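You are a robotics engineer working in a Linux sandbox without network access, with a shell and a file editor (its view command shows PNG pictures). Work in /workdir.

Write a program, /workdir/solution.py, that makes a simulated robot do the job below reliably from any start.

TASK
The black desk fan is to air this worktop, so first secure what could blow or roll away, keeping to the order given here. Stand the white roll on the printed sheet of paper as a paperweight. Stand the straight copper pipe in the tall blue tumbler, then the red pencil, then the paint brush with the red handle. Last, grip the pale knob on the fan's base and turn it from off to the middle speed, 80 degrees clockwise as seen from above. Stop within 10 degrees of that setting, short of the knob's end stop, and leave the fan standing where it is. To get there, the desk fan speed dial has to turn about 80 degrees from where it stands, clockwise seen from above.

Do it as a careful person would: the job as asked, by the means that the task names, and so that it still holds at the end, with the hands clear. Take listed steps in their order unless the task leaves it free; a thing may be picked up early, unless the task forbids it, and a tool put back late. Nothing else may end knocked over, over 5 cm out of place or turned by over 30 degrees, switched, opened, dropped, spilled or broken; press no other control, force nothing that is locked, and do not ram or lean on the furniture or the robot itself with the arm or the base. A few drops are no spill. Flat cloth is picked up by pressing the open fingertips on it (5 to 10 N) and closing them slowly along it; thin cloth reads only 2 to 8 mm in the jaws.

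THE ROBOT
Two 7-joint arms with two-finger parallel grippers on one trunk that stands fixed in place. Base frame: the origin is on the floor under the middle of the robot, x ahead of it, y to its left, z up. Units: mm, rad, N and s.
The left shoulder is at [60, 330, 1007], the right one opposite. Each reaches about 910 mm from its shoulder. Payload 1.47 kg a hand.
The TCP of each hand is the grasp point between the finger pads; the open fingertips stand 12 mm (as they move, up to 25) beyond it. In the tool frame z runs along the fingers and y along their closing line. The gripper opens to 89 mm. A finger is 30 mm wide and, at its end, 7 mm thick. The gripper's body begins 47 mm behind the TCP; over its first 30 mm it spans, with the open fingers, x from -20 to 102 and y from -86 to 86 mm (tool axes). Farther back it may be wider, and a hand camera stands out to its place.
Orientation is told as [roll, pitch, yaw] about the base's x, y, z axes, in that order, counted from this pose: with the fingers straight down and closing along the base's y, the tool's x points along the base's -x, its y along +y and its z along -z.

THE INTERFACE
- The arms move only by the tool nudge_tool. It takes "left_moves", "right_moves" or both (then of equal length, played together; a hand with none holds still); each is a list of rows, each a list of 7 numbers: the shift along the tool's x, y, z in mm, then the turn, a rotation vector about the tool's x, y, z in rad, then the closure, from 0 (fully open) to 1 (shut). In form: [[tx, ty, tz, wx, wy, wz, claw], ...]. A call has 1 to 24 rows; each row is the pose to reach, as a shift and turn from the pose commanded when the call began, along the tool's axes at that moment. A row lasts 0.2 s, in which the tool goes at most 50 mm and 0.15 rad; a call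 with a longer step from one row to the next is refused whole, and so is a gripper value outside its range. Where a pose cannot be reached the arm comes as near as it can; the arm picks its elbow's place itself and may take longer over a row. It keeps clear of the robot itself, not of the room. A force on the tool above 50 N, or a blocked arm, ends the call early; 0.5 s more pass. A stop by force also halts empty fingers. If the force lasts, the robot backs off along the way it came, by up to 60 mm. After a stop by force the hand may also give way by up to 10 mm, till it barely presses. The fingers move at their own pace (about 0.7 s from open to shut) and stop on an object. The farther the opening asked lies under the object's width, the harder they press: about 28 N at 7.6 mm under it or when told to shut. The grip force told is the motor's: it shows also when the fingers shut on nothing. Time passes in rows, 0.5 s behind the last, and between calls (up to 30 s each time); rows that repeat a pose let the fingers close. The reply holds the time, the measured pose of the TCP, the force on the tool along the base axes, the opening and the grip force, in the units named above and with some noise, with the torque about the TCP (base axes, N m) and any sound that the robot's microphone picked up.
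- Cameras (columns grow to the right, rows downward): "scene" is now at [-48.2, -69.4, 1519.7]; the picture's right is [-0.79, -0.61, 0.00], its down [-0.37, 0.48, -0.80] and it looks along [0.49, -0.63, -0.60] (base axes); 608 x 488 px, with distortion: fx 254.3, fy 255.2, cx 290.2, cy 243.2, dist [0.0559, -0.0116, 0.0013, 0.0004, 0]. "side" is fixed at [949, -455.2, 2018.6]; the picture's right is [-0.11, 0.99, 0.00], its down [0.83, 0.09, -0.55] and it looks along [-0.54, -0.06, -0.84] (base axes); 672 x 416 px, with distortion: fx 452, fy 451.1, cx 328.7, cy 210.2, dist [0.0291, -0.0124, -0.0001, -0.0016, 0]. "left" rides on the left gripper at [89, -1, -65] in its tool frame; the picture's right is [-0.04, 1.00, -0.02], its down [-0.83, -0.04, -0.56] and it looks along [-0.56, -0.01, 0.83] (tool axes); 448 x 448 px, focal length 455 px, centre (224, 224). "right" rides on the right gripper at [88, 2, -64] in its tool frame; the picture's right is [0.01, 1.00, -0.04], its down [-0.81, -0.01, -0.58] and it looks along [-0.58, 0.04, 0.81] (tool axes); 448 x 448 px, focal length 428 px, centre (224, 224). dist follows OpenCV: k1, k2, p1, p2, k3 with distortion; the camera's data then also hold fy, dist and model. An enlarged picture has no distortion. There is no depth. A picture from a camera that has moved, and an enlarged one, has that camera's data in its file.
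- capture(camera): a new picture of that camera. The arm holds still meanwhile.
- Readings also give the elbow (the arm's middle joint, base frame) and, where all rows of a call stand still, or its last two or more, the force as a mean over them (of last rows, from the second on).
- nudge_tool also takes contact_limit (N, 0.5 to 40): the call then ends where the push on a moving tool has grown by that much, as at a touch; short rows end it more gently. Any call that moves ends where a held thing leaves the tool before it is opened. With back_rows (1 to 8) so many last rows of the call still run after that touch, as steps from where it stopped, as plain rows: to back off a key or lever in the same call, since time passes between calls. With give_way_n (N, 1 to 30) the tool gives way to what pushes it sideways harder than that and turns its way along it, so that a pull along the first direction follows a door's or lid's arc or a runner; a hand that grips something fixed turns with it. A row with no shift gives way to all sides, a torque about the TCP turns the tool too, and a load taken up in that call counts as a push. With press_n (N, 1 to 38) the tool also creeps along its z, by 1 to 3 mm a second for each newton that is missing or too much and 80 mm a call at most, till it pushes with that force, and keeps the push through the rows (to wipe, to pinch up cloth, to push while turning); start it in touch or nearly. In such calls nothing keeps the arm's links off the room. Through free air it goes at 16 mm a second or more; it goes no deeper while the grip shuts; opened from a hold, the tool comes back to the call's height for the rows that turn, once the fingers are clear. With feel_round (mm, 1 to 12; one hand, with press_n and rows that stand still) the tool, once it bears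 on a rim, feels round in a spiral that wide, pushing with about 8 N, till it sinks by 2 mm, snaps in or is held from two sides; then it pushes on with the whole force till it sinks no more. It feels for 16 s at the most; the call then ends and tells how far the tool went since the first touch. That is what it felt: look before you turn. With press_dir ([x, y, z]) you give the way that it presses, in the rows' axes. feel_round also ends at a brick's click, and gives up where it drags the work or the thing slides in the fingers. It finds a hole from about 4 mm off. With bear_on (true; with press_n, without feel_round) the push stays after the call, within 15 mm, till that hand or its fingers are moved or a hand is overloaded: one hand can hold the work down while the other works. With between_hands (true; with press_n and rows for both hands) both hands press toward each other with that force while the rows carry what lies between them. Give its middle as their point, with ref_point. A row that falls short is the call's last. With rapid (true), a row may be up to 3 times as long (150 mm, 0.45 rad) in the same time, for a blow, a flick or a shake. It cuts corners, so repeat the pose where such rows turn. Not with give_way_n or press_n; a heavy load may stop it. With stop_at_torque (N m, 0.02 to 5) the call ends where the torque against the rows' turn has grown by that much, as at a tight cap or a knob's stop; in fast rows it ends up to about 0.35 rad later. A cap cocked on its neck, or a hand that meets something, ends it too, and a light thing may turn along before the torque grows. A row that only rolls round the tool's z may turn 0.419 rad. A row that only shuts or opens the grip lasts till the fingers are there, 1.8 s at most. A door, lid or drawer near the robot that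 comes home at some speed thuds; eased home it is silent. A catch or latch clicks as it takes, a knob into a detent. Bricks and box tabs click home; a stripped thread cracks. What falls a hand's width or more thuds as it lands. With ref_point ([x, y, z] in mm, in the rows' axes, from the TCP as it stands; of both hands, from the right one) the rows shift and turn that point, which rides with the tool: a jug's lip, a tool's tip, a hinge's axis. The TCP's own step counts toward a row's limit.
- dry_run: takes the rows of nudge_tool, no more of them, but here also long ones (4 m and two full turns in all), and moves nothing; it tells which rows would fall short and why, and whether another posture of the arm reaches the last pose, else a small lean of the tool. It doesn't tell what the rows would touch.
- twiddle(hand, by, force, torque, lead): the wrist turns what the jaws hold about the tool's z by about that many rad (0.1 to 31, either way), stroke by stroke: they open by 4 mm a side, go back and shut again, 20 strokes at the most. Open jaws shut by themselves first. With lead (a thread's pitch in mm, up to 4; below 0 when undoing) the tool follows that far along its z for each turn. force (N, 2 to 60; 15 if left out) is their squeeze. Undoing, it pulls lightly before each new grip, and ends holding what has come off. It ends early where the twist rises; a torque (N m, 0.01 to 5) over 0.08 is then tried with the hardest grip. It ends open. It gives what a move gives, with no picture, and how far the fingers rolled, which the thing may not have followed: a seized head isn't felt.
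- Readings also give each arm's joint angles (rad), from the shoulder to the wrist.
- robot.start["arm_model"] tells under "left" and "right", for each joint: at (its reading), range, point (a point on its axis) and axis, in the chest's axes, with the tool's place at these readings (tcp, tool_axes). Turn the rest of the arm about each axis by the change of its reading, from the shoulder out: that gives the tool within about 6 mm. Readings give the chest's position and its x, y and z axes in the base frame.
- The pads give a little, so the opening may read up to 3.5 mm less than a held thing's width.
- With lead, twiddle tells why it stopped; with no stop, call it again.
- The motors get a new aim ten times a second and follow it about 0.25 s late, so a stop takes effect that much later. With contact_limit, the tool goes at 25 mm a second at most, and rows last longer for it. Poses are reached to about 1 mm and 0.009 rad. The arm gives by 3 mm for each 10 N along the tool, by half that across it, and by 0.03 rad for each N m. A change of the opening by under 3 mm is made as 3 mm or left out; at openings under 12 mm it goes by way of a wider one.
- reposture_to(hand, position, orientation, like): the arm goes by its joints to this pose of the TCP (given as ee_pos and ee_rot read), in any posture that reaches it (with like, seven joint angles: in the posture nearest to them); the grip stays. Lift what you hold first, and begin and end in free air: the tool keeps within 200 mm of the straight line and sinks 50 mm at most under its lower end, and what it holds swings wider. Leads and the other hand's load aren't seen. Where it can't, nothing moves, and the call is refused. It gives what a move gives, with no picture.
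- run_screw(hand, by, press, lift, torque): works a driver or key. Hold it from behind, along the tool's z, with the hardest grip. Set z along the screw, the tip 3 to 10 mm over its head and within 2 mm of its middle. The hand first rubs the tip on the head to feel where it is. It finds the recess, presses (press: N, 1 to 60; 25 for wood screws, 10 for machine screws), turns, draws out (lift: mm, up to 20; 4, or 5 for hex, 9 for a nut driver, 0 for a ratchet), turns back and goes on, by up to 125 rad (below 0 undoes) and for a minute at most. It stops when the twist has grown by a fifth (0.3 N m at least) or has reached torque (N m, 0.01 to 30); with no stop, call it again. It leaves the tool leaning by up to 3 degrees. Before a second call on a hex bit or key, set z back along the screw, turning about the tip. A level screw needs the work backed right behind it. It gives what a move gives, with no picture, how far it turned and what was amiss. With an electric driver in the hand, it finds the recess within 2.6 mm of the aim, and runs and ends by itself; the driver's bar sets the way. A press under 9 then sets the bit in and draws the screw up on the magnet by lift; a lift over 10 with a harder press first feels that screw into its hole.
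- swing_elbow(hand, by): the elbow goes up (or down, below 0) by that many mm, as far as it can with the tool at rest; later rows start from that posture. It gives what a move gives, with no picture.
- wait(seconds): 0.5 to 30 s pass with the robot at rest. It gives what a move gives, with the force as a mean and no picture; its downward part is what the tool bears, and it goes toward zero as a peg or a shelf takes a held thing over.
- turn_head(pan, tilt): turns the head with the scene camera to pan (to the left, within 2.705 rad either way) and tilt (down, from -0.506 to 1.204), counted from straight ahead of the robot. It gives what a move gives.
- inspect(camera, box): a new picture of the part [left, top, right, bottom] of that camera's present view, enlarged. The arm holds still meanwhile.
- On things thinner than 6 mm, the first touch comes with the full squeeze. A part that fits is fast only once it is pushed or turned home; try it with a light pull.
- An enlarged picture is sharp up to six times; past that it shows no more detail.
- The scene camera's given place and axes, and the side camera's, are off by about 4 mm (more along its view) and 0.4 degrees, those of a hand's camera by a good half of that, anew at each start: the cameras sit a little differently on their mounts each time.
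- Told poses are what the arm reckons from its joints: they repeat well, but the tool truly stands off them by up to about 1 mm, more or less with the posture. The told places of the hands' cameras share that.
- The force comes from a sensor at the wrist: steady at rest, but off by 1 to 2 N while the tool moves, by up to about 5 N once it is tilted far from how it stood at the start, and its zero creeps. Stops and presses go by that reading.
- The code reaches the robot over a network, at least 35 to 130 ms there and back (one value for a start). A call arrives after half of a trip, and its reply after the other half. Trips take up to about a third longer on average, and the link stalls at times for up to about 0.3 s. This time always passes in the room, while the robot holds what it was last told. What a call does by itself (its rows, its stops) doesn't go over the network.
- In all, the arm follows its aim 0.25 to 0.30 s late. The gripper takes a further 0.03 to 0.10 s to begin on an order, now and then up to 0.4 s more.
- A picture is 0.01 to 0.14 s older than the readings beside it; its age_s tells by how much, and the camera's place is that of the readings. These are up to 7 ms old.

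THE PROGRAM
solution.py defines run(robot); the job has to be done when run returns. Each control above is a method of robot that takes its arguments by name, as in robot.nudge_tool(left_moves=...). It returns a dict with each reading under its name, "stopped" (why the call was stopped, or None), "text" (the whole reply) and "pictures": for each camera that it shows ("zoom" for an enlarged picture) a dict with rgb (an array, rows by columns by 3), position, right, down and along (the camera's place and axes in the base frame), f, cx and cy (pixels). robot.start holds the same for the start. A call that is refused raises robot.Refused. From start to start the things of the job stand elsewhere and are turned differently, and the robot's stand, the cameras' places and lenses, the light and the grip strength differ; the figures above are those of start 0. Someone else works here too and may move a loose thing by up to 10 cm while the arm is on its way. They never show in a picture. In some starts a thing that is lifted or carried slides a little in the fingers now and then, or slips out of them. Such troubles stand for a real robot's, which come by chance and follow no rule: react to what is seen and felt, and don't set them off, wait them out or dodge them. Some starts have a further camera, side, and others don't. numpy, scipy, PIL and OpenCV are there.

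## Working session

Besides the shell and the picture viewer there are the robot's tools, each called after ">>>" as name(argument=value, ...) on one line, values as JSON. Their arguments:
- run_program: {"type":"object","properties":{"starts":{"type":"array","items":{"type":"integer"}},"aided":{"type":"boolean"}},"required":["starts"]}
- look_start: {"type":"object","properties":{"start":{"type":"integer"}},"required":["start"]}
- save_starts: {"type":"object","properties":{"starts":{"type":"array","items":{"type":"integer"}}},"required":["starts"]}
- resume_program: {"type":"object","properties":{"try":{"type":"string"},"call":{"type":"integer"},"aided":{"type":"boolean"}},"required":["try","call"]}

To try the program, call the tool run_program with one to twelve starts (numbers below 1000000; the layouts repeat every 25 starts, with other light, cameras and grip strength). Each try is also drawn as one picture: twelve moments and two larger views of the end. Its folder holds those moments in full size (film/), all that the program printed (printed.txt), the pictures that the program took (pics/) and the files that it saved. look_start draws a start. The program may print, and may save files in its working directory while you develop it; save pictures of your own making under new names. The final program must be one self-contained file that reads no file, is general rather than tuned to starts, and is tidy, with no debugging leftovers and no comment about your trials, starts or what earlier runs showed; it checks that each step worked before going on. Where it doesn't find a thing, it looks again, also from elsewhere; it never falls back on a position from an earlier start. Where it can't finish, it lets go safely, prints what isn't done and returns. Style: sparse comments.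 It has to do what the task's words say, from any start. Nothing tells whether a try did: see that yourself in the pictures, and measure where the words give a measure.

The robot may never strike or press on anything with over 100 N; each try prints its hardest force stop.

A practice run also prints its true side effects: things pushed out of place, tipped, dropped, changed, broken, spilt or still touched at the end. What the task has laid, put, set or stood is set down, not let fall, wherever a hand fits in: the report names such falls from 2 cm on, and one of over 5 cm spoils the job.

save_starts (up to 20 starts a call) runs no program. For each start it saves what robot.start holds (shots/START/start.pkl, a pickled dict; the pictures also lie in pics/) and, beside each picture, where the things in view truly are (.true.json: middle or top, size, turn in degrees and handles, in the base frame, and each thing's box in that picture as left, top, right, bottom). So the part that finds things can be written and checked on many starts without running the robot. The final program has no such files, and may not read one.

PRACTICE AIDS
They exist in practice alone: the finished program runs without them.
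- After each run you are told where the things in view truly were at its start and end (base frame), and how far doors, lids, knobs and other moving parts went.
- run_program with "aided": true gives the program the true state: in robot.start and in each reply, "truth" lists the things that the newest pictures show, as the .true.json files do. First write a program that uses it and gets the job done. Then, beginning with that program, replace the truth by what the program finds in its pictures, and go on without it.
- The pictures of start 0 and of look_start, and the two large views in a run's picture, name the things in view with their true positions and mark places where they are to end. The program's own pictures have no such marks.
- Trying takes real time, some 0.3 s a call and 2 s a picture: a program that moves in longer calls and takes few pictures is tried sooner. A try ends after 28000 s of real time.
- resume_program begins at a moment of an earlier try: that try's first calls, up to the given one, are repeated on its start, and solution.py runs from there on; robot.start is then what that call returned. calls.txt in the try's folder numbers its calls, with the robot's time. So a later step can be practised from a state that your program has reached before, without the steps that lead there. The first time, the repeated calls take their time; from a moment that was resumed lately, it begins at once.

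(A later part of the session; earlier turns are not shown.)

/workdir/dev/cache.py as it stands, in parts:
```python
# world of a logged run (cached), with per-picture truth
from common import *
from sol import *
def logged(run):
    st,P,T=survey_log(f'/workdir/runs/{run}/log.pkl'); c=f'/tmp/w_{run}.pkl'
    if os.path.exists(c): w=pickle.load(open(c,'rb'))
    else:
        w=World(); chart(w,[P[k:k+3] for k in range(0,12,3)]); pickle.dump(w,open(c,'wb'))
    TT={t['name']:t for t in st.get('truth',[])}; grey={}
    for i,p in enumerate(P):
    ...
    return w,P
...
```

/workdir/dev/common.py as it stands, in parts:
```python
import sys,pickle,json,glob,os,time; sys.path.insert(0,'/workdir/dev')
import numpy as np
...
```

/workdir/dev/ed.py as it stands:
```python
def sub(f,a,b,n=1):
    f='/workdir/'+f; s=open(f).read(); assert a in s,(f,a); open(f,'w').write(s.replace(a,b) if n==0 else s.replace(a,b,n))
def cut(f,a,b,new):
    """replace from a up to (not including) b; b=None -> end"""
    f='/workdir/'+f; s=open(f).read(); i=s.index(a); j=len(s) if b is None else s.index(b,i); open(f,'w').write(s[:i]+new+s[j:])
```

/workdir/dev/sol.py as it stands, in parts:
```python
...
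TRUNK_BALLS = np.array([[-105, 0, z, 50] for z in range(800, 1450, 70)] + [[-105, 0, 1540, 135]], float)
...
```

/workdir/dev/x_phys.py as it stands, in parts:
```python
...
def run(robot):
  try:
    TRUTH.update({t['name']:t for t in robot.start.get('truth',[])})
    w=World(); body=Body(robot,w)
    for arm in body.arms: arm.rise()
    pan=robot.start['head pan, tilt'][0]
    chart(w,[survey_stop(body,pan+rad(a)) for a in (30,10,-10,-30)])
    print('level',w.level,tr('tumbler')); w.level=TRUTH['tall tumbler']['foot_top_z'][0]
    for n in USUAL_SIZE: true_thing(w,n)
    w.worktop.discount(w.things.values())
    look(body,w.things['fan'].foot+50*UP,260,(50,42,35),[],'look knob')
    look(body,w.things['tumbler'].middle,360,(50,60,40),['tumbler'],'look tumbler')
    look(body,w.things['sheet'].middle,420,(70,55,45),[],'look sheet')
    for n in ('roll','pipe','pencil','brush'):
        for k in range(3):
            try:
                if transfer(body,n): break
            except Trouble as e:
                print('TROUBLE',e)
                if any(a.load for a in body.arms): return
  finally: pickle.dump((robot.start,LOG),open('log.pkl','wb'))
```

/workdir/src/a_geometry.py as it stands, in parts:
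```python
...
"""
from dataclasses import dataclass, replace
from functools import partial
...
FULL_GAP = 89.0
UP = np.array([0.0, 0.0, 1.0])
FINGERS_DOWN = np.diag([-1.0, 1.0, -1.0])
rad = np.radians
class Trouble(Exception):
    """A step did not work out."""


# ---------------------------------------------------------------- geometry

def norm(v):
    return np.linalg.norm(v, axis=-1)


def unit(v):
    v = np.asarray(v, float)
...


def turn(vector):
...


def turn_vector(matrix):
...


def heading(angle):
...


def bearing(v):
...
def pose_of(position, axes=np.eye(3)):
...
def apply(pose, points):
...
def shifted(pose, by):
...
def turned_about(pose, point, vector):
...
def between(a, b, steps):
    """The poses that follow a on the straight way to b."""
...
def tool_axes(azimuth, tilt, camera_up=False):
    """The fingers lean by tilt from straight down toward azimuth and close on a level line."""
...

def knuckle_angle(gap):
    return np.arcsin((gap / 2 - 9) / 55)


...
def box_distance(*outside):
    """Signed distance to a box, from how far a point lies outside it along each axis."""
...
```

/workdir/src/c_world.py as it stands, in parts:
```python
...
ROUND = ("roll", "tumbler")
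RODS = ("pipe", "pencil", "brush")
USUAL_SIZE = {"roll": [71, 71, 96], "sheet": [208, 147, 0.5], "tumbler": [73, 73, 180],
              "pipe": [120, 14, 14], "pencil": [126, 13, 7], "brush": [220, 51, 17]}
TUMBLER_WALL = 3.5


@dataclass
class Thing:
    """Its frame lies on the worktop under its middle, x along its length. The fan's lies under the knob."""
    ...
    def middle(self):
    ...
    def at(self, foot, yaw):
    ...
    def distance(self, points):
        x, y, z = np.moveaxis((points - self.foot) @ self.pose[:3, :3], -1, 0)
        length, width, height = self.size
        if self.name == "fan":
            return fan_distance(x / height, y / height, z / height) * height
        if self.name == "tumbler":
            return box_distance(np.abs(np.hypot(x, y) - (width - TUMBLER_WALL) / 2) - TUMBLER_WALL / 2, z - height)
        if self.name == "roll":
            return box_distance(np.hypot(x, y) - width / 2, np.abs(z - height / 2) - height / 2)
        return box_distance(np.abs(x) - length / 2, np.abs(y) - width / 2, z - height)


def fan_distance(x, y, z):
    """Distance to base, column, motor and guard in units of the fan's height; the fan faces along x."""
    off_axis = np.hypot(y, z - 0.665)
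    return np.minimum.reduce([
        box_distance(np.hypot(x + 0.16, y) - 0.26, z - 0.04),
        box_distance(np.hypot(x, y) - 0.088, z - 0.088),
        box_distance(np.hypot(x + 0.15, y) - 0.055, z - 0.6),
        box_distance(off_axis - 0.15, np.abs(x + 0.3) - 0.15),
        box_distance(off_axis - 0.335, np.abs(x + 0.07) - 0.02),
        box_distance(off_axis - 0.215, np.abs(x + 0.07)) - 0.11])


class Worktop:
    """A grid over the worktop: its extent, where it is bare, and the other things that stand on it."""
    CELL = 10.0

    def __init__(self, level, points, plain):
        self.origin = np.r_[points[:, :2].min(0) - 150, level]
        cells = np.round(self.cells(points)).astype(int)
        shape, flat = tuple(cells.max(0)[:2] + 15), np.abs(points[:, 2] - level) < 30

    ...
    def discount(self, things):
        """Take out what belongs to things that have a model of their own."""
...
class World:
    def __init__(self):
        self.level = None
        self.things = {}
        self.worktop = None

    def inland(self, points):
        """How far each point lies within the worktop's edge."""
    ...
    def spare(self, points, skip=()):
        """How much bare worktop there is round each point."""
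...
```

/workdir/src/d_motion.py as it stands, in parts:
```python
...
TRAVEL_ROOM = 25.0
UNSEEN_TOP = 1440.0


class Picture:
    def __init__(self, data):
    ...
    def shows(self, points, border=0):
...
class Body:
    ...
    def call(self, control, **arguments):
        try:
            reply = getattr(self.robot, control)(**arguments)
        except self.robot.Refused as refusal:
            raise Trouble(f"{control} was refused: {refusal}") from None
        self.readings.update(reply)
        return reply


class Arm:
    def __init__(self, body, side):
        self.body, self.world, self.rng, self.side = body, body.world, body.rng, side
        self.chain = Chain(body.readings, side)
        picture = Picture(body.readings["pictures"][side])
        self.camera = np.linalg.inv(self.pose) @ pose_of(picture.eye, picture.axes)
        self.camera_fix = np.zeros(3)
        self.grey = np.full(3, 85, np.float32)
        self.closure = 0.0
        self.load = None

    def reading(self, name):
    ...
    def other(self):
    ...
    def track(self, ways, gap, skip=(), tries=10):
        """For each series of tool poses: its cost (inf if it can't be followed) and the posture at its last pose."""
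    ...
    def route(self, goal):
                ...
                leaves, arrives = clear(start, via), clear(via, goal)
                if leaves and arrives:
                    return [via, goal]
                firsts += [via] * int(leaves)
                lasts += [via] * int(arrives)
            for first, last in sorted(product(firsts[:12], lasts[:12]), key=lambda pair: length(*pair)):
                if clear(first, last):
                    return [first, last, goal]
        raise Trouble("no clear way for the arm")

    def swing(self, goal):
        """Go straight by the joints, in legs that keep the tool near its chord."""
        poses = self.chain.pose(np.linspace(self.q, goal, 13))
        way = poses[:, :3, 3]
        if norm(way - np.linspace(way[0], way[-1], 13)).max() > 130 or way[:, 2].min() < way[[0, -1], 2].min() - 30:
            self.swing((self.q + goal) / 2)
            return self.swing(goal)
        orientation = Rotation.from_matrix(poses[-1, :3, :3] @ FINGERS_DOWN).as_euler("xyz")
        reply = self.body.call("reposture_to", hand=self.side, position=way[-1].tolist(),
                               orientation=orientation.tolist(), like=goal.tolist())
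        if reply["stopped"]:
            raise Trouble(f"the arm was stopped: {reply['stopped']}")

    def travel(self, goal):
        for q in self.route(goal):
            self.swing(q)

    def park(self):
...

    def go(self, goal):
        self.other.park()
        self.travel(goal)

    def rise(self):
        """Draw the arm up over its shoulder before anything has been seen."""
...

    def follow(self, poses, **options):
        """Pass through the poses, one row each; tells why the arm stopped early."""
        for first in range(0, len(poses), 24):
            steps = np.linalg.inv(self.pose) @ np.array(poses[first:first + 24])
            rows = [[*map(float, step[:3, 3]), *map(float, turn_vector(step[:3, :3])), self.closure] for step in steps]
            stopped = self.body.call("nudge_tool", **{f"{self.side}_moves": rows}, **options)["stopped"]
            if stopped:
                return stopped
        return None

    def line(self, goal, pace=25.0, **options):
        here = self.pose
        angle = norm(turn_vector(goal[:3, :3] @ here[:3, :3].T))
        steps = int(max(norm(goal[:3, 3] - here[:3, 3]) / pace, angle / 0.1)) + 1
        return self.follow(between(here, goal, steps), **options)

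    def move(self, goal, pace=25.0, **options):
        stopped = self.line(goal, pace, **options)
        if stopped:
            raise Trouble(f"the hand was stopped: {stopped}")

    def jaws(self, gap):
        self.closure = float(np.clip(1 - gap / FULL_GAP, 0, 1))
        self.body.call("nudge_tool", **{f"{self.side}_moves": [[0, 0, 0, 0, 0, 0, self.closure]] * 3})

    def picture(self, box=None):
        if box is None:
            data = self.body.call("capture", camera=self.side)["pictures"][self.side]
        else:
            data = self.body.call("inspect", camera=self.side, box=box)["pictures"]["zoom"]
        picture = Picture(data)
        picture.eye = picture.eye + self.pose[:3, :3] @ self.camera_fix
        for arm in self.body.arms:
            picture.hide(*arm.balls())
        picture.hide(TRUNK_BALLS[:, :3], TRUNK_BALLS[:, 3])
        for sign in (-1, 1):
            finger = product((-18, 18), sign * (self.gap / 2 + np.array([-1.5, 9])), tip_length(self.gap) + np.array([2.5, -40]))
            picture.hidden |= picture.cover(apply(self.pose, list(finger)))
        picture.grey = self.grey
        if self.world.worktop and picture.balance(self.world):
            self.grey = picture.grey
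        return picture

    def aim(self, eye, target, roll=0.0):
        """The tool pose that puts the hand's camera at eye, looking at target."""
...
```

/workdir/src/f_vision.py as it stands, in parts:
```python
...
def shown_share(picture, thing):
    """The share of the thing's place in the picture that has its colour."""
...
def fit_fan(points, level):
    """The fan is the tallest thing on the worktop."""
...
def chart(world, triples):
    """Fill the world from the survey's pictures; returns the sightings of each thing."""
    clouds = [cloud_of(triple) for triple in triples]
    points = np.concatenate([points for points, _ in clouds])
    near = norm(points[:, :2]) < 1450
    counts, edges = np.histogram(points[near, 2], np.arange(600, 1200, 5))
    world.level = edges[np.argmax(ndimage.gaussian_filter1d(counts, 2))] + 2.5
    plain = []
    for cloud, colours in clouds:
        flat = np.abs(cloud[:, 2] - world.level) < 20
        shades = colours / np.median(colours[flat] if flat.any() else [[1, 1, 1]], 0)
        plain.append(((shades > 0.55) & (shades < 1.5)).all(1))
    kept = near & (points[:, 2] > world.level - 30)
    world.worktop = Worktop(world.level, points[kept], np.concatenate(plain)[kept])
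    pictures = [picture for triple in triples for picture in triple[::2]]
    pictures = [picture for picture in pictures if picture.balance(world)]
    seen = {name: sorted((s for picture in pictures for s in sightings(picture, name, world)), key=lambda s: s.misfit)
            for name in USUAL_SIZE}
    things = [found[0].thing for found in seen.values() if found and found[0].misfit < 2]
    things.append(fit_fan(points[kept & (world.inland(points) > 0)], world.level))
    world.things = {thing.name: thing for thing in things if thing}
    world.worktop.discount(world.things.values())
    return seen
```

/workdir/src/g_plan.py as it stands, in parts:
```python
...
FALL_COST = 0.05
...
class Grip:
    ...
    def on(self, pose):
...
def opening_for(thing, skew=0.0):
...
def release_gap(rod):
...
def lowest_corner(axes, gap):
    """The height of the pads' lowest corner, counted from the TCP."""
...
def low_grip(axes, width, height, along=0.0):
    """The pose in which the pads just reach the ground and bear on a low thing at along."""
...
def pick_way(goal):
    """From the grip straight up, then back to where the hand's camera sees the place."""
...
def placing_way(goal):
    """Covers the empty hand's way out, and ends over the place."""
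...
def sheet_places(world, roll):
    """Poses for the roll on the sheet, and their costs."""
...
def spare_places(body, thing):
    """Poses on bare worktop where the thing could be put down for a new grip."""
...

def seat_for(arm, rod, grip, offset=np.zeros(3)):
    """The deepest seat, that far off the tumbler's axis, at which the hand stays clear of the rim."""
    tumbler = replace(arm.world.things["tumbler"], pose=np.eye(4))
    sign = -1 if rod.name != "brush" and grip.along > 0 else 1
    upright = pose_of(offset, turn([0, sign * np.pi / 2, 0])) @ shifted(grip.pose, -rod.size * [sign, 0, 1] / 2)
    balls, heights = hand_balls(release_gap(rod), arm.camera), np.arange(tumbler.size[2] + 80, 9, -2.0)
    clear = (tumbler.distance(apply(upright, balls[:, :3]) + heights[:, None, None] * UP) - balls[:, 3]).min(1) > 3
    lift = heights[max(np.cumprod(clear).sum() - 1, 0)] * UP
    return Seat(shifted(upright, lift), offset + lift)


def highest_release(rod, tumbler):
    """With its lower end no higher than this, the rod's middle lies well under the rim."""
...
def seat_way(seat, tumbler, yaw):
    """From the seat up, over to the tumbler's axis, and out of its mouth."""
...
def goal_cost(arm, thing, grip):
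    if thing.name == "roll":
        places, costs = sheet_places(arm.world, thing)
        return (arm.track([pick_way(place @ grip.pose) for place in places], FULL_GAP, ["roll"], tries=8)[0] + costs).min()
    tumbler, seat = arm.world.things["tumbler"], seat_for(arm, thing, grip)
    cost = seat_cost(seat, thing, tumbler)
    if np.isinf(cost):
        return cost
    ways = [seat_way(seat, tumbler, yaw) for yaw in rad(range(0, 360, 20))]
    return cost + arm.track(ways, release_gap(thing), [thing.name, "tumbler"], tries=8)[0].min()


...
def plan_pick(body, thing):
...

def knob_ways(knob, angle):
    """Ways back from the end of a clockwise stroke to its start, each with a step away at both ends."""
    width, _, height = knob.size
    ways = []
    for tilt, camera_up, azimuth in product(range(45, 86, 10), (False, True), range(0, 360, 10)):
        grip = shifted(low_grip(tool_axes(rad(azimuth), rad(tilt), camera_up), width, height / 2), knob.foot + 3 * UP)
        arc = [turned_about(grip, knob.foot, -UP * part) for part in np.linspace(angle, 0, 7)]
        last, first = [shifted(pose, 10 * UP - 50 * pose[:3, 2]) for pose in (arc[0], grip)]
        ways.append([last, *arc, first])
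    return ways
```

```bash
cd /workdir && python3 - <<'E'
import sys; sys.path.insert(0,'dev')
from ed import *
f='src/g_plan.py'
sub(f,'''def seat_for(arm, rod, grip, offset=np.zeros(3)):
    """The deepest seat, that far off the tumbler's axis, at which the hand stays clear of the rim."""
    tumbler = replace(arm.world.things["tumbler"], pose=np.eye(4))
    sign = -1 if rod.name != "brush" and grip.along > 0 else 1
    upright = pose_of(offset, turn([0, sign * np.pi / 2, 0])) @ shifted(grip.pose, -rod.size * [sign, 0, 1] / 2)
''','''def seat_offsets(rod, tumbler):
    """Places for the rod off the tumbler's axis, beginning opposite the hand."""
    radius = tumbler.size[1] * (0.09 if rod.name == "brush" else 0.21)
    return np.r_[radius * heading(rad(range(180, 540, 45))), np.zeros((1, 3))]


def seat_for(arm, rod, grip, offset):
    """The deepest seat at that offset at which the hand stays clear of the tumbler. The brush goes handle first."""
    tumbler = replace(arm.world.things["tumbler"], pose=np.eye(4))
    flip = turn(UP * np.pi * (rod.name != "brush" and grip.along > 0))
    upright = pose_of(offset, turn([0, np.pi / 2, 0])) @ pose_of(-rod.size * [1, 0, 1] / 2, flip) @ grip.pose
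''')
sub(f,'''    tumbler, seat = arm.world.things["tumbler"], seat_for(arm, thing, grip)
''','''    tumbler = arm.world.things["tumbler"]
    seat = seat_for(arm, thing, grip, seat_offsets(thing, tumbler)[0])
''')
sub(f,'''        last, first = [shifted(pose, 10 * UP - 50 * pose[:3, 2]) for pose in (arc[0], grip)]
        ways.append([last, *arc, first])
''','''        ways.append([off_knob(arc[0]), *arc, off_knob(grip)])
''')
sub(f,'''def knob_ways(''','''def off_knob(pose):
    return shifted(pose, 10 * UP - 50 * pose[:3, 2])


def knob_ways(''')
f='src/c_world.py'
sub(f,'''        box_distance(np.hypot(x, y) - 0.088, z - 0.088),
''','')
sub(f,'''        if self.name == "tumbler":
''','''        if self.name == "knob":
            return box_distance(np.hypot(x, y) - PEDESTAL * width, z - height)
        if self.name == "tumbler":
''')
sub(f,'TUMBLER_WALL = 3.5\n','TUMBLER_WALL = 3.5\nPEDESTAL = 1.22\n')
sub(f,'''class Worktop:''','''def knob_of(fan):
    return Thing("knob", shifted(fan.pose, 0.09 * fan.size[2] * UP), fan.size * [0.0725, 0.0725, 0.055])


class Worktop:''')
sub(f,'''        self.things = {}
''','''        self.things = {}
        self.leads = {}
''')
f='src/f_vision.py'
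cut(f,'    seen = {name: sorted(',None,'''    for name in USUAL_SIZE:
        found = sorted((s for picture in pictures for s in sightings(picture, name, world)), key=lambda s: s.misfit)
        world.leads[name] = found[:3]
        if found and found[0].misfit < 2:
            world.things[name] = found[0].thing
    fan = fit_fan(points[kept & (world.inland(points) > 0)], world.level)
    if fan:
        world.things.update(fan=fan, knob=knob_of(fan))
    world.worktop.discount(world.things.values())
''')
sub(f,'''"""Fill the world from the survey's pictures; returns the sightings of each thing."""''','''"""Fill the world from the survey's pictures."""''')
f='src/d_motion.py'
sub(f,'''        self.camera_fix = np.zeros(3)
''','')
sub(f,'''        picture.eye = picture.eye + self.pose[:3, :3] @ self.camera_fix
''','')
cut(f,'    def swing(self','    def travel','''    def swing(self, goal, splits=4):
        """Go straight by the joints, in legs that keep the tool near its chord."""
        poses = self.chain.pose(np.linspace(self.q, goal, 13))
        way = poses[:, :3, 3]
        bulge, sag = norm(way - np.linspace(way[0], way[-1], 13)).max(), way[[0, -1], 2].min() - way[:, 2].min()
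        if bulge < 130 and sag < 30:
            with suppress(Refusal):
                reply = self.body.call("reposture_to", hand=self.side, position=way[-1].tolist(),
                                       orientation=roll_pitch_yaw(poses[-1, :3, :3]), like=goal.tolist())
                if reply["stopped"]:
                    raise Trouble(f"the arm was stopped: {reply['stopped']}")
                return
        if not splits:
            raise Trouble("the arm finds no way")
        for leg in ((self.q + goal) / 2, goal):
            self.swing(leg, splits - 1)

''')
sub(f,'raise Trouble(f"{control} was refused','raise Refusal(f"{control} was refused')
cut(f,'    def follow(self','    def picture','''    def follow(self, poses, **options):
        """Pass through the poses, one row each; tells why the arm stopped early."""
        for first in range(0, len(poses), 24):
            part = np.array(poses[first:first + 24])
            rows = [[*map(float, step[:3, 3]), *map(float, turn_vector(step[:3, :3])), self.closure]
                    for step in np.linalg.inv(self.pose) @ part]
            stopped = self.body.call("nudge_tool", **{f"{self.side}_moves": rows}, **options)["stopped"]
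            if stopped or norm(self.pose[:3, 3] - part[-1, :3, 3]) > 8:
                return stopped or "it fell short"
        return None

    def line(self, *goals, pace=25.0, **options):
        poses = [self.pose]
        for goal in goals:
            angle = norm(turn_vector(goal[:3, :3] @ poses[-1][:3, :3].T))
            poses += between(poses[-1], goal, int(max(norm((goal - poses[-1])[:3, 3]) / pace, angle / 0.1)) + 1)
        return self.follow(poses[1:], **options)

    def move(self, *goals, **options):
        stopped = self.line(*goals, **options)
        if stopped:
            raise Trouble(f"the hand was stopped: {stopped}")

    def feel(self, *goals, pace=5.0):
        """Move gently; tells why the arm stopped early, as at a touch."""
        return self.line(*goals, pace=pace, contact_limit=TOUCH)

    def lower(self, goal, doubt):
        """Sink till something is touched, slowly near the goal; tells how far over it the hand stopped."""
        if not self.feel(shifted(goal, doubt * UP)):
            self.feel(shifted(goal, -doubt * UP), pace=1.2)
        return self.pose[2, 3] - goal[2, 3]

    @contextmanager
    def leaving_by(self, *poses):
        try:
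            yield
        finally:
            self.line(*poses, pace=15)

    def jaws(self, gap):
        self.closure = float(np.clip(1 - gap / FULL_GAP, 0, 1))
        self.body.call("nudge_tool", **{f"{self.side}_moves": [[0, 0, 0, 0, 0, 0, self.closure]] * 3})

    def forget_load(self):
        """The load is gone from the hand: expect it on the worktop below."""
        thing, self.load = replace(self.load, pose=self.pose @ self.load.pose), None
        self.world.things[thing.name] = thing.at([*thing.middle[:2], self.world.level], thing.yaw)

    def check_load(self):
        if self.gap < EMPTY_GAP:
            raise Trouble(f"the {self.load.name} slipped out of the fingers")

''')
sub(f,'UNSEEN_TOP = 1440.0\n','UNSEEN_TOP = 1440.0\nTOUCH = 4.0\nEMPTY_GAP = 4.0\n')
sub(f,'''        self.readings.update(reply)
        return reply
''','''        self.readings.update(reply)
        return reply

    def approach(self, ways, gap, skip=(), extras=0.0):
        """Bring an arm to the last pose of the cheapest of the ways listed for it; returns the arm and the way's index."""
        options = []
        for arm, own in ways.items():
            costs, postures = arm.track(own, gap, skip)
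            options += [(cost, arm, k, postures[k]) for k, cost in enumerate(costs + extras) if np.isfinite(cost)]
        for _, arm, k, posture in sorted(options, key=lambda option: option[0])[:9:4]:
            with suppress(NoWay):
                arm.go(posture, gap)
                return arm, k
        raise NoWay("no arm gets there")
''')
sub(f,'raise Trouble("no clear way for the arm")','raise NoWay("no clear way for the arm")')
sub(f,'raise Trouble("the arm finds no way")','raise NoWay("the arm finds no way")')
sub(f,'''    def go(self, goal):
        self.other.park()
''','''    def go(self, goal, gap):
        self.other.park()
        if not self.load and abs(self.gap - gap) > 3:
            self.jaws(gap)
''')
f='src/a_geometry.py'
sub(f,'from dataclasses','from contextlib import contextmanager, suppress\nfrom dataclasses')
sub(f,'''    """A step did not work out."""
''','''    """A step did not work out."""


class NoWay(Trouble):
    """An arm cannot get where it should."""


class Refusal(Trouble):
    """The robot refused a call."""
''')
sub(f,'''def knuckle_angle''','''def roll_pitch_yaw(axes):
    turned = axes @ FINGERS_DOWN
    yaw = bearing(turned[:, 0])
    rest = turn(-UP * yaw) @ turned
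    return [float(np.arctan2(-rest[1, 2], rest[1, 1])), float(np.arctan2(-rest[2, 0], rest[0, 0])), float(yaw)]


def knuckle_angle''')
E
cat > src/h_look.py <<'E'
# ---------------------------------------------------------------- looking for things

# The camera's distance, and its elevations in degrees from the best to the worst.
VIEWS = {"roll": (340, (58, 72, 45)), "sheet": (430, (70, 55, 45)), "tumbler": (330, (88, 78, 62, 48)),
         "knob": (240, (40, 32, 48)), "wide": (520, (75, 60, 45, 35)), **{rod: (340, (75, 60, 45)) for rod in RODS}}


def survey_triple(body, azimuth):
    """Three pictures from high over the worktop, a little apart."""
    target = TRUNK_BALLS[0, :3] * [1, 1, 0] + 880 * heading(azimuth) + 1060 * UP
    arm = min(body.arms, key=lambda arm: norm(target - arm.chain.shoulder))
    away = (target - arm.chain.shoulder) * [1, 1, 0]
    out, across = unit(away), np.cross(UP, unit(away))
    stands = product(np.clip(norm(away) - 430, 210, 320) + np.array([0, -40, 40, 80]), (640, 610))
    ways = [[arm.aim(arm.chain.shoulder + reach * out + height * UP + shift, target)
             for shift in (-35 * across, 55 * out + 10 * UP, 35 * across)] for reach, height in stands] * 3
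    way = ways[body.approach({arm: ways}, FULL_GAP, extras=0.3 * (np.arange(len(ways)) % 8))[1]]
    pictures = [arm.picture()]
    for pose in way[1::-1]:
        arm.move(pose)
        pictures.append(arm.picture())
    return pictures


def survey(body):
    """Chart the worktop that the head faces, sweeping wider till the fan shows."""
    pan, triples = body.readings["head pan, tilt"][0], []
    for sweep in ((30, 10, -10, -30), (-50, 0, 50), (75, -75)):
        for offset in sweep:
            with suppress(NoWay):
                triples.append(survey_triple(body, pan + rad(offset)))
        if triples:
            chart(body.world, triples)
        if "fan" in body.world.things:
            return
    raise Trouble("the worktop with the fan is nowhere to be seen")


def feel_level(body):
    """Touch a bare spot with the fingertips for the worktop's exact height."""
    world, gap = body.world, 40.0
    spots = world.spots(35)
    if not len(spots):
        raise Trouble("no bare spot on the worktop")
    spots = body.rng.choice(spots, 150)
    grips = [low_grip(tool_axes(azimuth, rad(20), True), gap, 1) for azimuth in body.rng.uniform(0, 2 * np.pi, 150)]
    ways = [placing_way(shifted(grip, spot)) for grip, spot in zip(grips, spots)]
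    arm, k = body.approach(dict.fromkeys(body.arms, ways), gap, extras=-np.minimum(world.spare(spots), 70) / 20)
    with arm.leaving_by(ways[k][-1]):
        error = arm.lower(ways[k][-2], 20)
    if abs(error) > 18:
        raise Trouble("the worktop was not felt where it was seen")
    world.level += error
    for thing in world.things.values():
        thing.pose = shifted(thing.pose, error * UP)


def face(body, target, view, skip=(), used=()):
    """Point a hand's camera at the target along a clear line of sight, away from those of the used pictures."""
    distance, elevations = VIEWS[view]
    sights = np.array([np.cos(up) * heading(around) + np.sin(up) * UP
                       for up, around in product(rad(elevations), rad(range(0, 360, 20)))])
    clear = body.world.distance(target + np.linspace(40, distance, 25)[:, None, None] * sights, skip).min(0)
    extras = 0.7 * (np.arange(len(sights)) // 18) + 4 * np.clip(1 - clear / 60, 0, 2) ** 2
    for picture in used:
        extras += 6 * np.maximum(0, 1 - norm(target + distance * sights - picture.eye) / (0.6 * distance))
    ways = {arm: [[arm.aim(target + distance * sight, target, roll)] for sight in sights for roll in (0, np.pi)]
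            for arm in body.arms}
    return body.approach(ways, FULL_GAP, extras=np.repeat(extras, 2))[0]


def sweep_targets(body, origin):
    """Points spread over the part of the worktop that the arms reach, the nearest to origin first."""
    points = body.world.worktop.points[::3, ::3].reshape(-1, 3)
    reach = np.min([norm(points - arm.chain.shoulder) for arm in body.arms], 0)
    targets = []
    for point in sorted(points[(reach < 900) & (body.world.inland(points) > 30)], key=lambda point: norm(point - origin)):
        if all(norm(point - target) > 260 for target in targets):
            targets.append(point)
    return targets


def note_moves(world, picture):
    """Keep track of the things that stand in the arms' way."""
    for name in set(ROUND) & set(world.things):
        for sighting in sightings(picture, name, world)[:1]:
            if sighting.misfit < 0.75 and 20 < norm(sighting.thing.middle - world.things[name].middle) < 160:
                world.things[name] = sighting.thing


def find(body, name):
    """Look closely where the thing was last seen, from two sides, then all over, following up what looks like it."""
    world, pictures = body.world, []
    last = world.things.get(name, world.things["fan"]).middle
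    visited = [last] * (name in world.things)
    agenda = [(place, name) for place in visited * 2]

    def follow_up(found, at):
        for sighting in found[:3]:
            if sighting.misfit < 4 and all(norm(sighting.thing.middle - place) > 30 for place in visited):
                visited.append(sighting.thing.middle)
                agenda.insert(at if sighting.misfit < 2.5 else at + 2, (visited[-1], name))

    follow_up(world.leads.pop(name, []), len(agenda))
    agenda += [(target, "wide") for target in sweep_targets(body, last) * 2]
    while agenda and len(pictures) < 24:
        target, view = agenda.pop(0)
        with suppress(NoWay):
            pictures.append(face(body, target, view, [name], pictures).picture())
            note_moves(world, pictures[-1])
            found = sightings(pictures[-1], name, world)
            if view == name and found and found[0].misfit < 1:
                world.things[name] = found[0].thing
                world.worktop.discount([found[0].thing])
                return found[0].thing
            follow_up(found, 0)
    raise Missing(f"the {name} is nowhere to be seen")
E
cat > src/i_job.py <<'E'
# ---------------------------------------------------------------- handling things

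def grasp(pick, thing):
    arm, grip = pick.arm, pick.grip
    goal, hover = pick_way(grip.on(thing.pose))[:2]
    arm.go(pick.posture, opening_for(thing, grip.skew))
    if shown_share(arm.picture(), thing) < 0.7:
        raise Trouble(f"the {thing.name} is no longer where it was seen")
    arm.move(hover)
    with arm.leaving_by(hover):
        if thing.name in RODS:
            # Open fingers are shorter, so they touch down lower than they close.
            shorter = lowest_corner(goal[:3, :3], arm.gap) - lowest_corner(goal[:3, :3], grip.width)
            over = arm.lower(shifted(goal, -shorter * UP), 5)
            if over > 4:
                raise Trouble(f"a finger met something at the {thing.name}")
            arm.move(shifted(goal, (max(over, -2) + 1) * UP))
        elif arm.feel(goal):
            raise Trouble(f"a finger met the {thing.name}")
        arm.jaws(0)
        if abs(arm.gap - grip.width) > 0.25 * grip.width + 4:
            arm.jaws(opening_for(thing, grip.skew))
            raise Trouble(f"the jaws did not close on the {thing.name} as they should")
        arm.load = replace(arm.world.things.pop(thing.name), pose=np.linalg.inv(grip.pose))
    arm.check_load()


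def set_down(arm, places, extras=0.0):
    opening = opening_for(arm.load)
    ways = [placing_way(place @ np.linalg.inv(arm.load.pose)) for place in places]
    *way_out, goal, hover = ways[arm.body.approach({arm: ways}, opening, extras=extras)[1]]
    with arm.leaving_by(hover, way_out[0]):
        arm.lower(goal, 7)
        arm.check_load()
        arm.jaws(opening)
        arm.forget_load()


def take(body, name):
    """Pick the thing up with a grip that gets it to its goal, putting it down in between where need be."""
    for _ in range(3):
        thing = find(body, name)
        pick = plan_pick(body, thing)
        grasp(pick, thing)
        if pick.relay is None:
            return pick
        set_down(pick.arm, [pick.relay] * 4)
    raise Trouble(f"no grip on the {name} gets it to its place")


def free_hands(body):
    """Put down what a hand still holds."""
    for arm in body.arms:
        if arm.load:
            arm.jaws(0)
            if arm.gap < EMPTY_GAP:
                arm.forget_load()
            else:
                set_down(arm, spare_places(body, arm.load))


# ---------------------------------------------------------------- the steps of the job

def weigh_sheet_down(body):
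    world = body.world
    find(body, "sheet")
    for _ in range(3):
        arm = take(body, "roll").arm
        set_down(arm, *sheet_places(world, arm.load))
        roll, sheet = find(body, "roll"), find(body, "sheet")
        off_middle = np.abs(apply(np.linalg.inv(sheet.pose), roll.foot))
        if roll.upright and (off_middle < (sheet.size - roll.size) / 2)[:2].all():
            return
    raise Trouble("the roll does not stand on the sheet")


def crowding(spot, taken):
    return sum(8 * max(0, 1 - norm((spot - other)[:2]) / 24) for other in taken)


def insert(pick, taken):
    """Lower the held rod into the tumbler, beside the spots that are taken, and let it go; returns its spot."""
    arm, rod, tumbler = pick.arm, pick.arm.load, pick.arm.world.things["tumbler"]
    seats = [seat_for(arm, rod, pick.grip, offset) for offset in seat_offsets(rod, tumbler)]
    taken = taken + [np.zeros(3)] * (rod.name != "brush")

    def cost(seat, yaw):
        return FALL_COST * seat.end[2] + crowding(turn(UP * yaw) @ seat.end, taken)

    options = list(product(seats, rad(range(0, 360, 20))))
    ways = [seat_way(seat, tumbler, yaw) for seat, yaw in options]
    yaw = options[arm.body.approach({arm: ways}, release_gap(rod), ["tumbler"], [cost(*option) for option in options])[1]][1]
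    for attempt in range(7):
        seat = min(seats, key=lambda seat: cost(seat, yaw))
        way = seat_way(seat, tumbler, yaw)
        taken.append(turn(UP * yaw) @ seat.end)
        arm.feel(*way[-2::-1])
        short = arm.pose[2, 3] - way[0][2, 3]
        with arm.leaving_by(*[pose for pose in way if pose[2, 3] > arm.pose[2, 3]]):
            arm.check_load()
            if seat.end[2] + short > tumbler.size[2] - 25:
                raise Trouble(f"the {rod.name} met the tumbler's rim")
            if short < 12 + 8 * attempt and seat.end[2] + short < highest_release(rod, tumbler):
                if shown_share(arm.picture(), tumbler) < 0.25:
                    raise Trouble("the tumbler is no longer where it was seen")
                arm.jaws(release_gap(rod))
                arm.load = None
                return taken[-1]
    raise Trouble(f"the {rod.name} does not go down into the tumbler")


def stand_in_tumbler(body, name, taken):
    find(body, "tumbler")
    taken.append(insert(take(body, name), taken))


def stroke(body, knob, angle):
    """Grip the knob and turn it clockwise by the angle, or by the part of it that an arm can manage."""
    opening = knob.size[0] + 22
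    for part in (angle, angle / 2, angle / 3):
        ways = knob_ways(knob, part)
        with suppress(NoWay):
            arm, k = body.approach(dict.fromkeys(body.arms, ways), opening, ["knob"])
            break
    else:
        raise Trouble("no arm can turn the knob")
    try:
        if arm.feel(ways[k][-2]):
            raise Trouble("a finger met the fan")
        arm.jaws(0)
        if abs(arm.gap - knob.size[0]) > 7:
            raise Trouble("the jaws did not close on the knob")
        start = arm.pose
        for a in np.linspace(0, part, 5)[1:]:
            arm.follow([turned_about(start, knob.foot, -UP * b) for b in np.linspace(a - part / 4, a, 7)[1:]], stop_at_torque=1.0)
    finally:
        arm.jaws(opening)
        arm.line(off_knob(arm.pose), pace=15)
    return part
E
python3 - <<'E'
import sys; sys.path.insert(0,'/workdir/dev')
from ed import *
sub('src/a_geometry.py','''class Refusal''','''class Missing(Trouble):
    """A thing was not found."""


class Refusal''')
E
cat > dev/x_log.py <<'E'
import pickle, traceback, time
LOG=[]; TRUTH={}; TEXT=[]
np.set_printoptions(precision=1,suppress=True,linewidth=200)
def note(*a): TEXT.append(' '.join(str(x) for x in a))
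def stack(): return '>'.join(f.name for f in traceback.extract_stack()[:-2] if f.filename==stack.__code__.co_filename and f.name not in('run','wrapper','picture','call','line','follow','_run','<lambda>','attempt','persist'))
_picture=Arm.picture
def picture(self,box=None):
    p=_picture(self,box); rd=self.body.readings
    LOG.append((self.side,dict({k:v for k,v in rd.items() if k not in('pictures','arm_model')},tag=CUR[0]+' '+stack().split('>')[-1]),rd['pictures'][self.side if box is None else 'zoom'],p.hidden))
    note('   PIC',len(LOG)-1,LOG[-1][1]['tag']); return p
Arm.picture=picture
_call=Body.call
def call(self,control,**a):
    try: r=_call(self,control,**a)
    except Trouble as e: note('   REFUSED',stack(),str(e)[:150]); raise
    TRUTH.update({t['name']:t for t in r.get('truth',[])}); N[0]+=1
    if control not in('capture','inspect'):
        s=a.get('hand') or ('left' if 'left_moves' in a else 'right'); A=np.array
        note(f"  {N[0]} t{r['t']}",control[:5],s[0],stack(),A(r[s+'_ee_pos']),'F',A(r[s+'_force']),'M',np.round(r[s+'_moment'],2).tolist(),'g',r[s+'_finger_gap'],('STOP '+str(r['stopped'])[:90]) if r['stopped'] else '',r.get('heard') or '')
    return r
Body.call=call
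CUR=['']; N=[0]
def traced(name,show=lambda a,r:''):
    f=globals()[name]
    def wrapper(*a,**k):
        names=[x for x in a if isinstance(x,str)]; old=CUR[0]
        if names: CUR[0]=names[0]
        t=time.process_time()
        try: r=f(*a,**k)
        except Exception as e: note('!!',name,names,type(e).__name__,e); raise
        finally: CUR[0]=old
        note('==',name,names,show(a,r),f'cpu{time.process_time()-t:.0f}'); return r
    globals()[name]=wrapper
def sh_thing(t): return f'{t.foot} yaw {np.degrees(t.yaw):.0f} {t.size} {"" if t.upright else "LYING"}'
traced('find',lambda a,r:sh_thing(r))
traced('plan_pick',lambda a,p:f"{p.arm.side} tilt {np.degrees(np.arccos(-p.grip.pose[2,2])):.0f} {'u' if p.grip.pose[2,0]>0 else 'd'} along {p.grip.along:.0f} skew {p.grip.skew:.1f} cost {p.cost:.1f} {'RELAY' if p.relay is not None else ''}")
traced('feel_level',lambda a,r:a[0].world.level)
traced('survey',lambda a,r:f'{a[0].world.level} '+' | '.join(n+' '+sh_thing(t) for n,t in a[0].world.things.items()))
traced('insert',lambda a,r:r); traced('grasp'); traced('set_down'); traced('stroke'); traced('free_hands')
_sight=sightings
def sightings(picture,name,world):
    f=_sight(picture,name,world)
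    if name==CUR[0]: note('   sight',name,[round(float(x.misfit),1) for x in f[:3]])
    return f
def dump(robot):
    pickle.dump(({k:v for k,v in robot.start.items()},LOG),open('log.pkl','wb')); open('log.txt','w').write('\n'.join(TEXT)+'\n')
E
cat > dev/x_first.py <<'E'
def run(robot):
  try:
    TRUTH.update({t['name']:t for t in robot.start.get('truth',[])})
    w=World(); body=Body(robot,w)
    for arm in body.arms: arm.rise()
    survey(body); feel_level(body); taken=[]
    def inside():
        arm=face(body,w.things['tumbler'].middle,'tumbler',['tumbler']); arm.picture(); arm.picture([124,124,324,324])
    def knoblook():
        ps=[]
        for k in range(2):
            arm=face(body,w.things['knob'].middle,'knob',['knob'],ps); ps.append(arm.picture([134,134,314,314]))
        note('KNOB',TRUTH.get('desk fan speed dial'))
    def knob():
        knoblook()
        t=TRUTH['desk fan speed dial']; s=(t['centre'][2]-w.level+1)/47; fan=w.things['fan']
        fan=replace(fan,size=np.full(3,400*s)).at([*t['pivot'][:2],w.level],fan.yaw); w.things.update(fan=fan,knob=knob_of(fan))
        stroke(body,w.things['knob'],rad(80)); knoblook()
    steps=[partial(weigh_sheet_down,body),inside]
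    for n in RODS: steps+=[partial(stand_in_tumbler,body,n,taken),inside]
    for step in steps+[knob]:
        for k in range(3):
            try: free_hands(body); step(); break
            except Trouble as e: note('TROUBLE',e); print(e)
    for arm in body.arms: arm.park()
  except Exception: note(traceback.format_exc()); print(traceback.format_exc()[-600:])
  finally: dump(robot)
E
dev/build.sh dev/x_log.py dev/x_first.py
```

```text
(no output)
```

>>> run_program(starts=[201], aided=true)

```text
start 201: the program ran to its end; ended at 319 s after 177 calls; force stops 0; side effects: none; picture: runs/015_start201/film.png
truly, at the start (base frame, mm): masking film roll middle [593.0, 777.0, 983.0], turned 106.0 degrees; delivery note middle [783.0, 496.0, 934.0], its own corners [[652.0, 522.0, 933.0], [715.0, 382.0, 933.0], [914.0, 471.0, 934.0], [851.0, 611.0, 933.0]], 100% lying open; copper pipe offcut middle [311.0, 577.0, 941.0], turned -156.0 degrees; tall tumbler middle [563.0, 253.0, 1027.0], turned -137.0 degrees; carpenters pencil middle [450.0, 435.0, 937.0], turned 83.0 degrees; paint brush middle [609.0, 646.0, 942.0], turned -136.0 degrees; desk fan speed dial middle [811.0, 71.0, 982.0], turned to 0.0 degrees (shut 0.0, open 120.0)
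truly, at the end (base frame, mm): masking film roll middle [782.0, 495.0, 983.0], turned 75.0 degrees; delivery note middle [783.0, 496.0, 934.0], its own corners [[652.0, 522.0, 933.0], [714.0, 382.0, 933.0], [913.0, 470.0, 934.0], [851.0, 611.0, 933.0]], 100% lying open; copper pipe offcut middle [557.0, 269.0, 998.0], turned -1.0 degrees; tall tumbler middle [558.0, 258.0, 1027.0], turned -140.0 degrees; carpenters pencil middle [570.0, 266.0, 998.0], turned -46.0 degrees; paint brush middle [555.0, 251.0, 1052.0], turned -23.0 degrees; desk fan speed dial middle [811.0, 71.0, 982.0], turned to 40.8 degrees (shut 0.0, open 120.0)
truly, parts that move: desk fan speed dial turns from 0 (shut) to 120 (open) degrees: 0 at the start, 0 to 40.8 on the way, 40.8 at the end; desk fan vanes turns from 0 (shut) to 180 (open) degrees: 0 at the start, 0 to 37242.4 on the way, 37242.4 at the end; shallow glass cupboard door turns from 0 (shut) to 100 (open) degrees: 0 at the start, 0 to 0 on the way, 0 at the end
```

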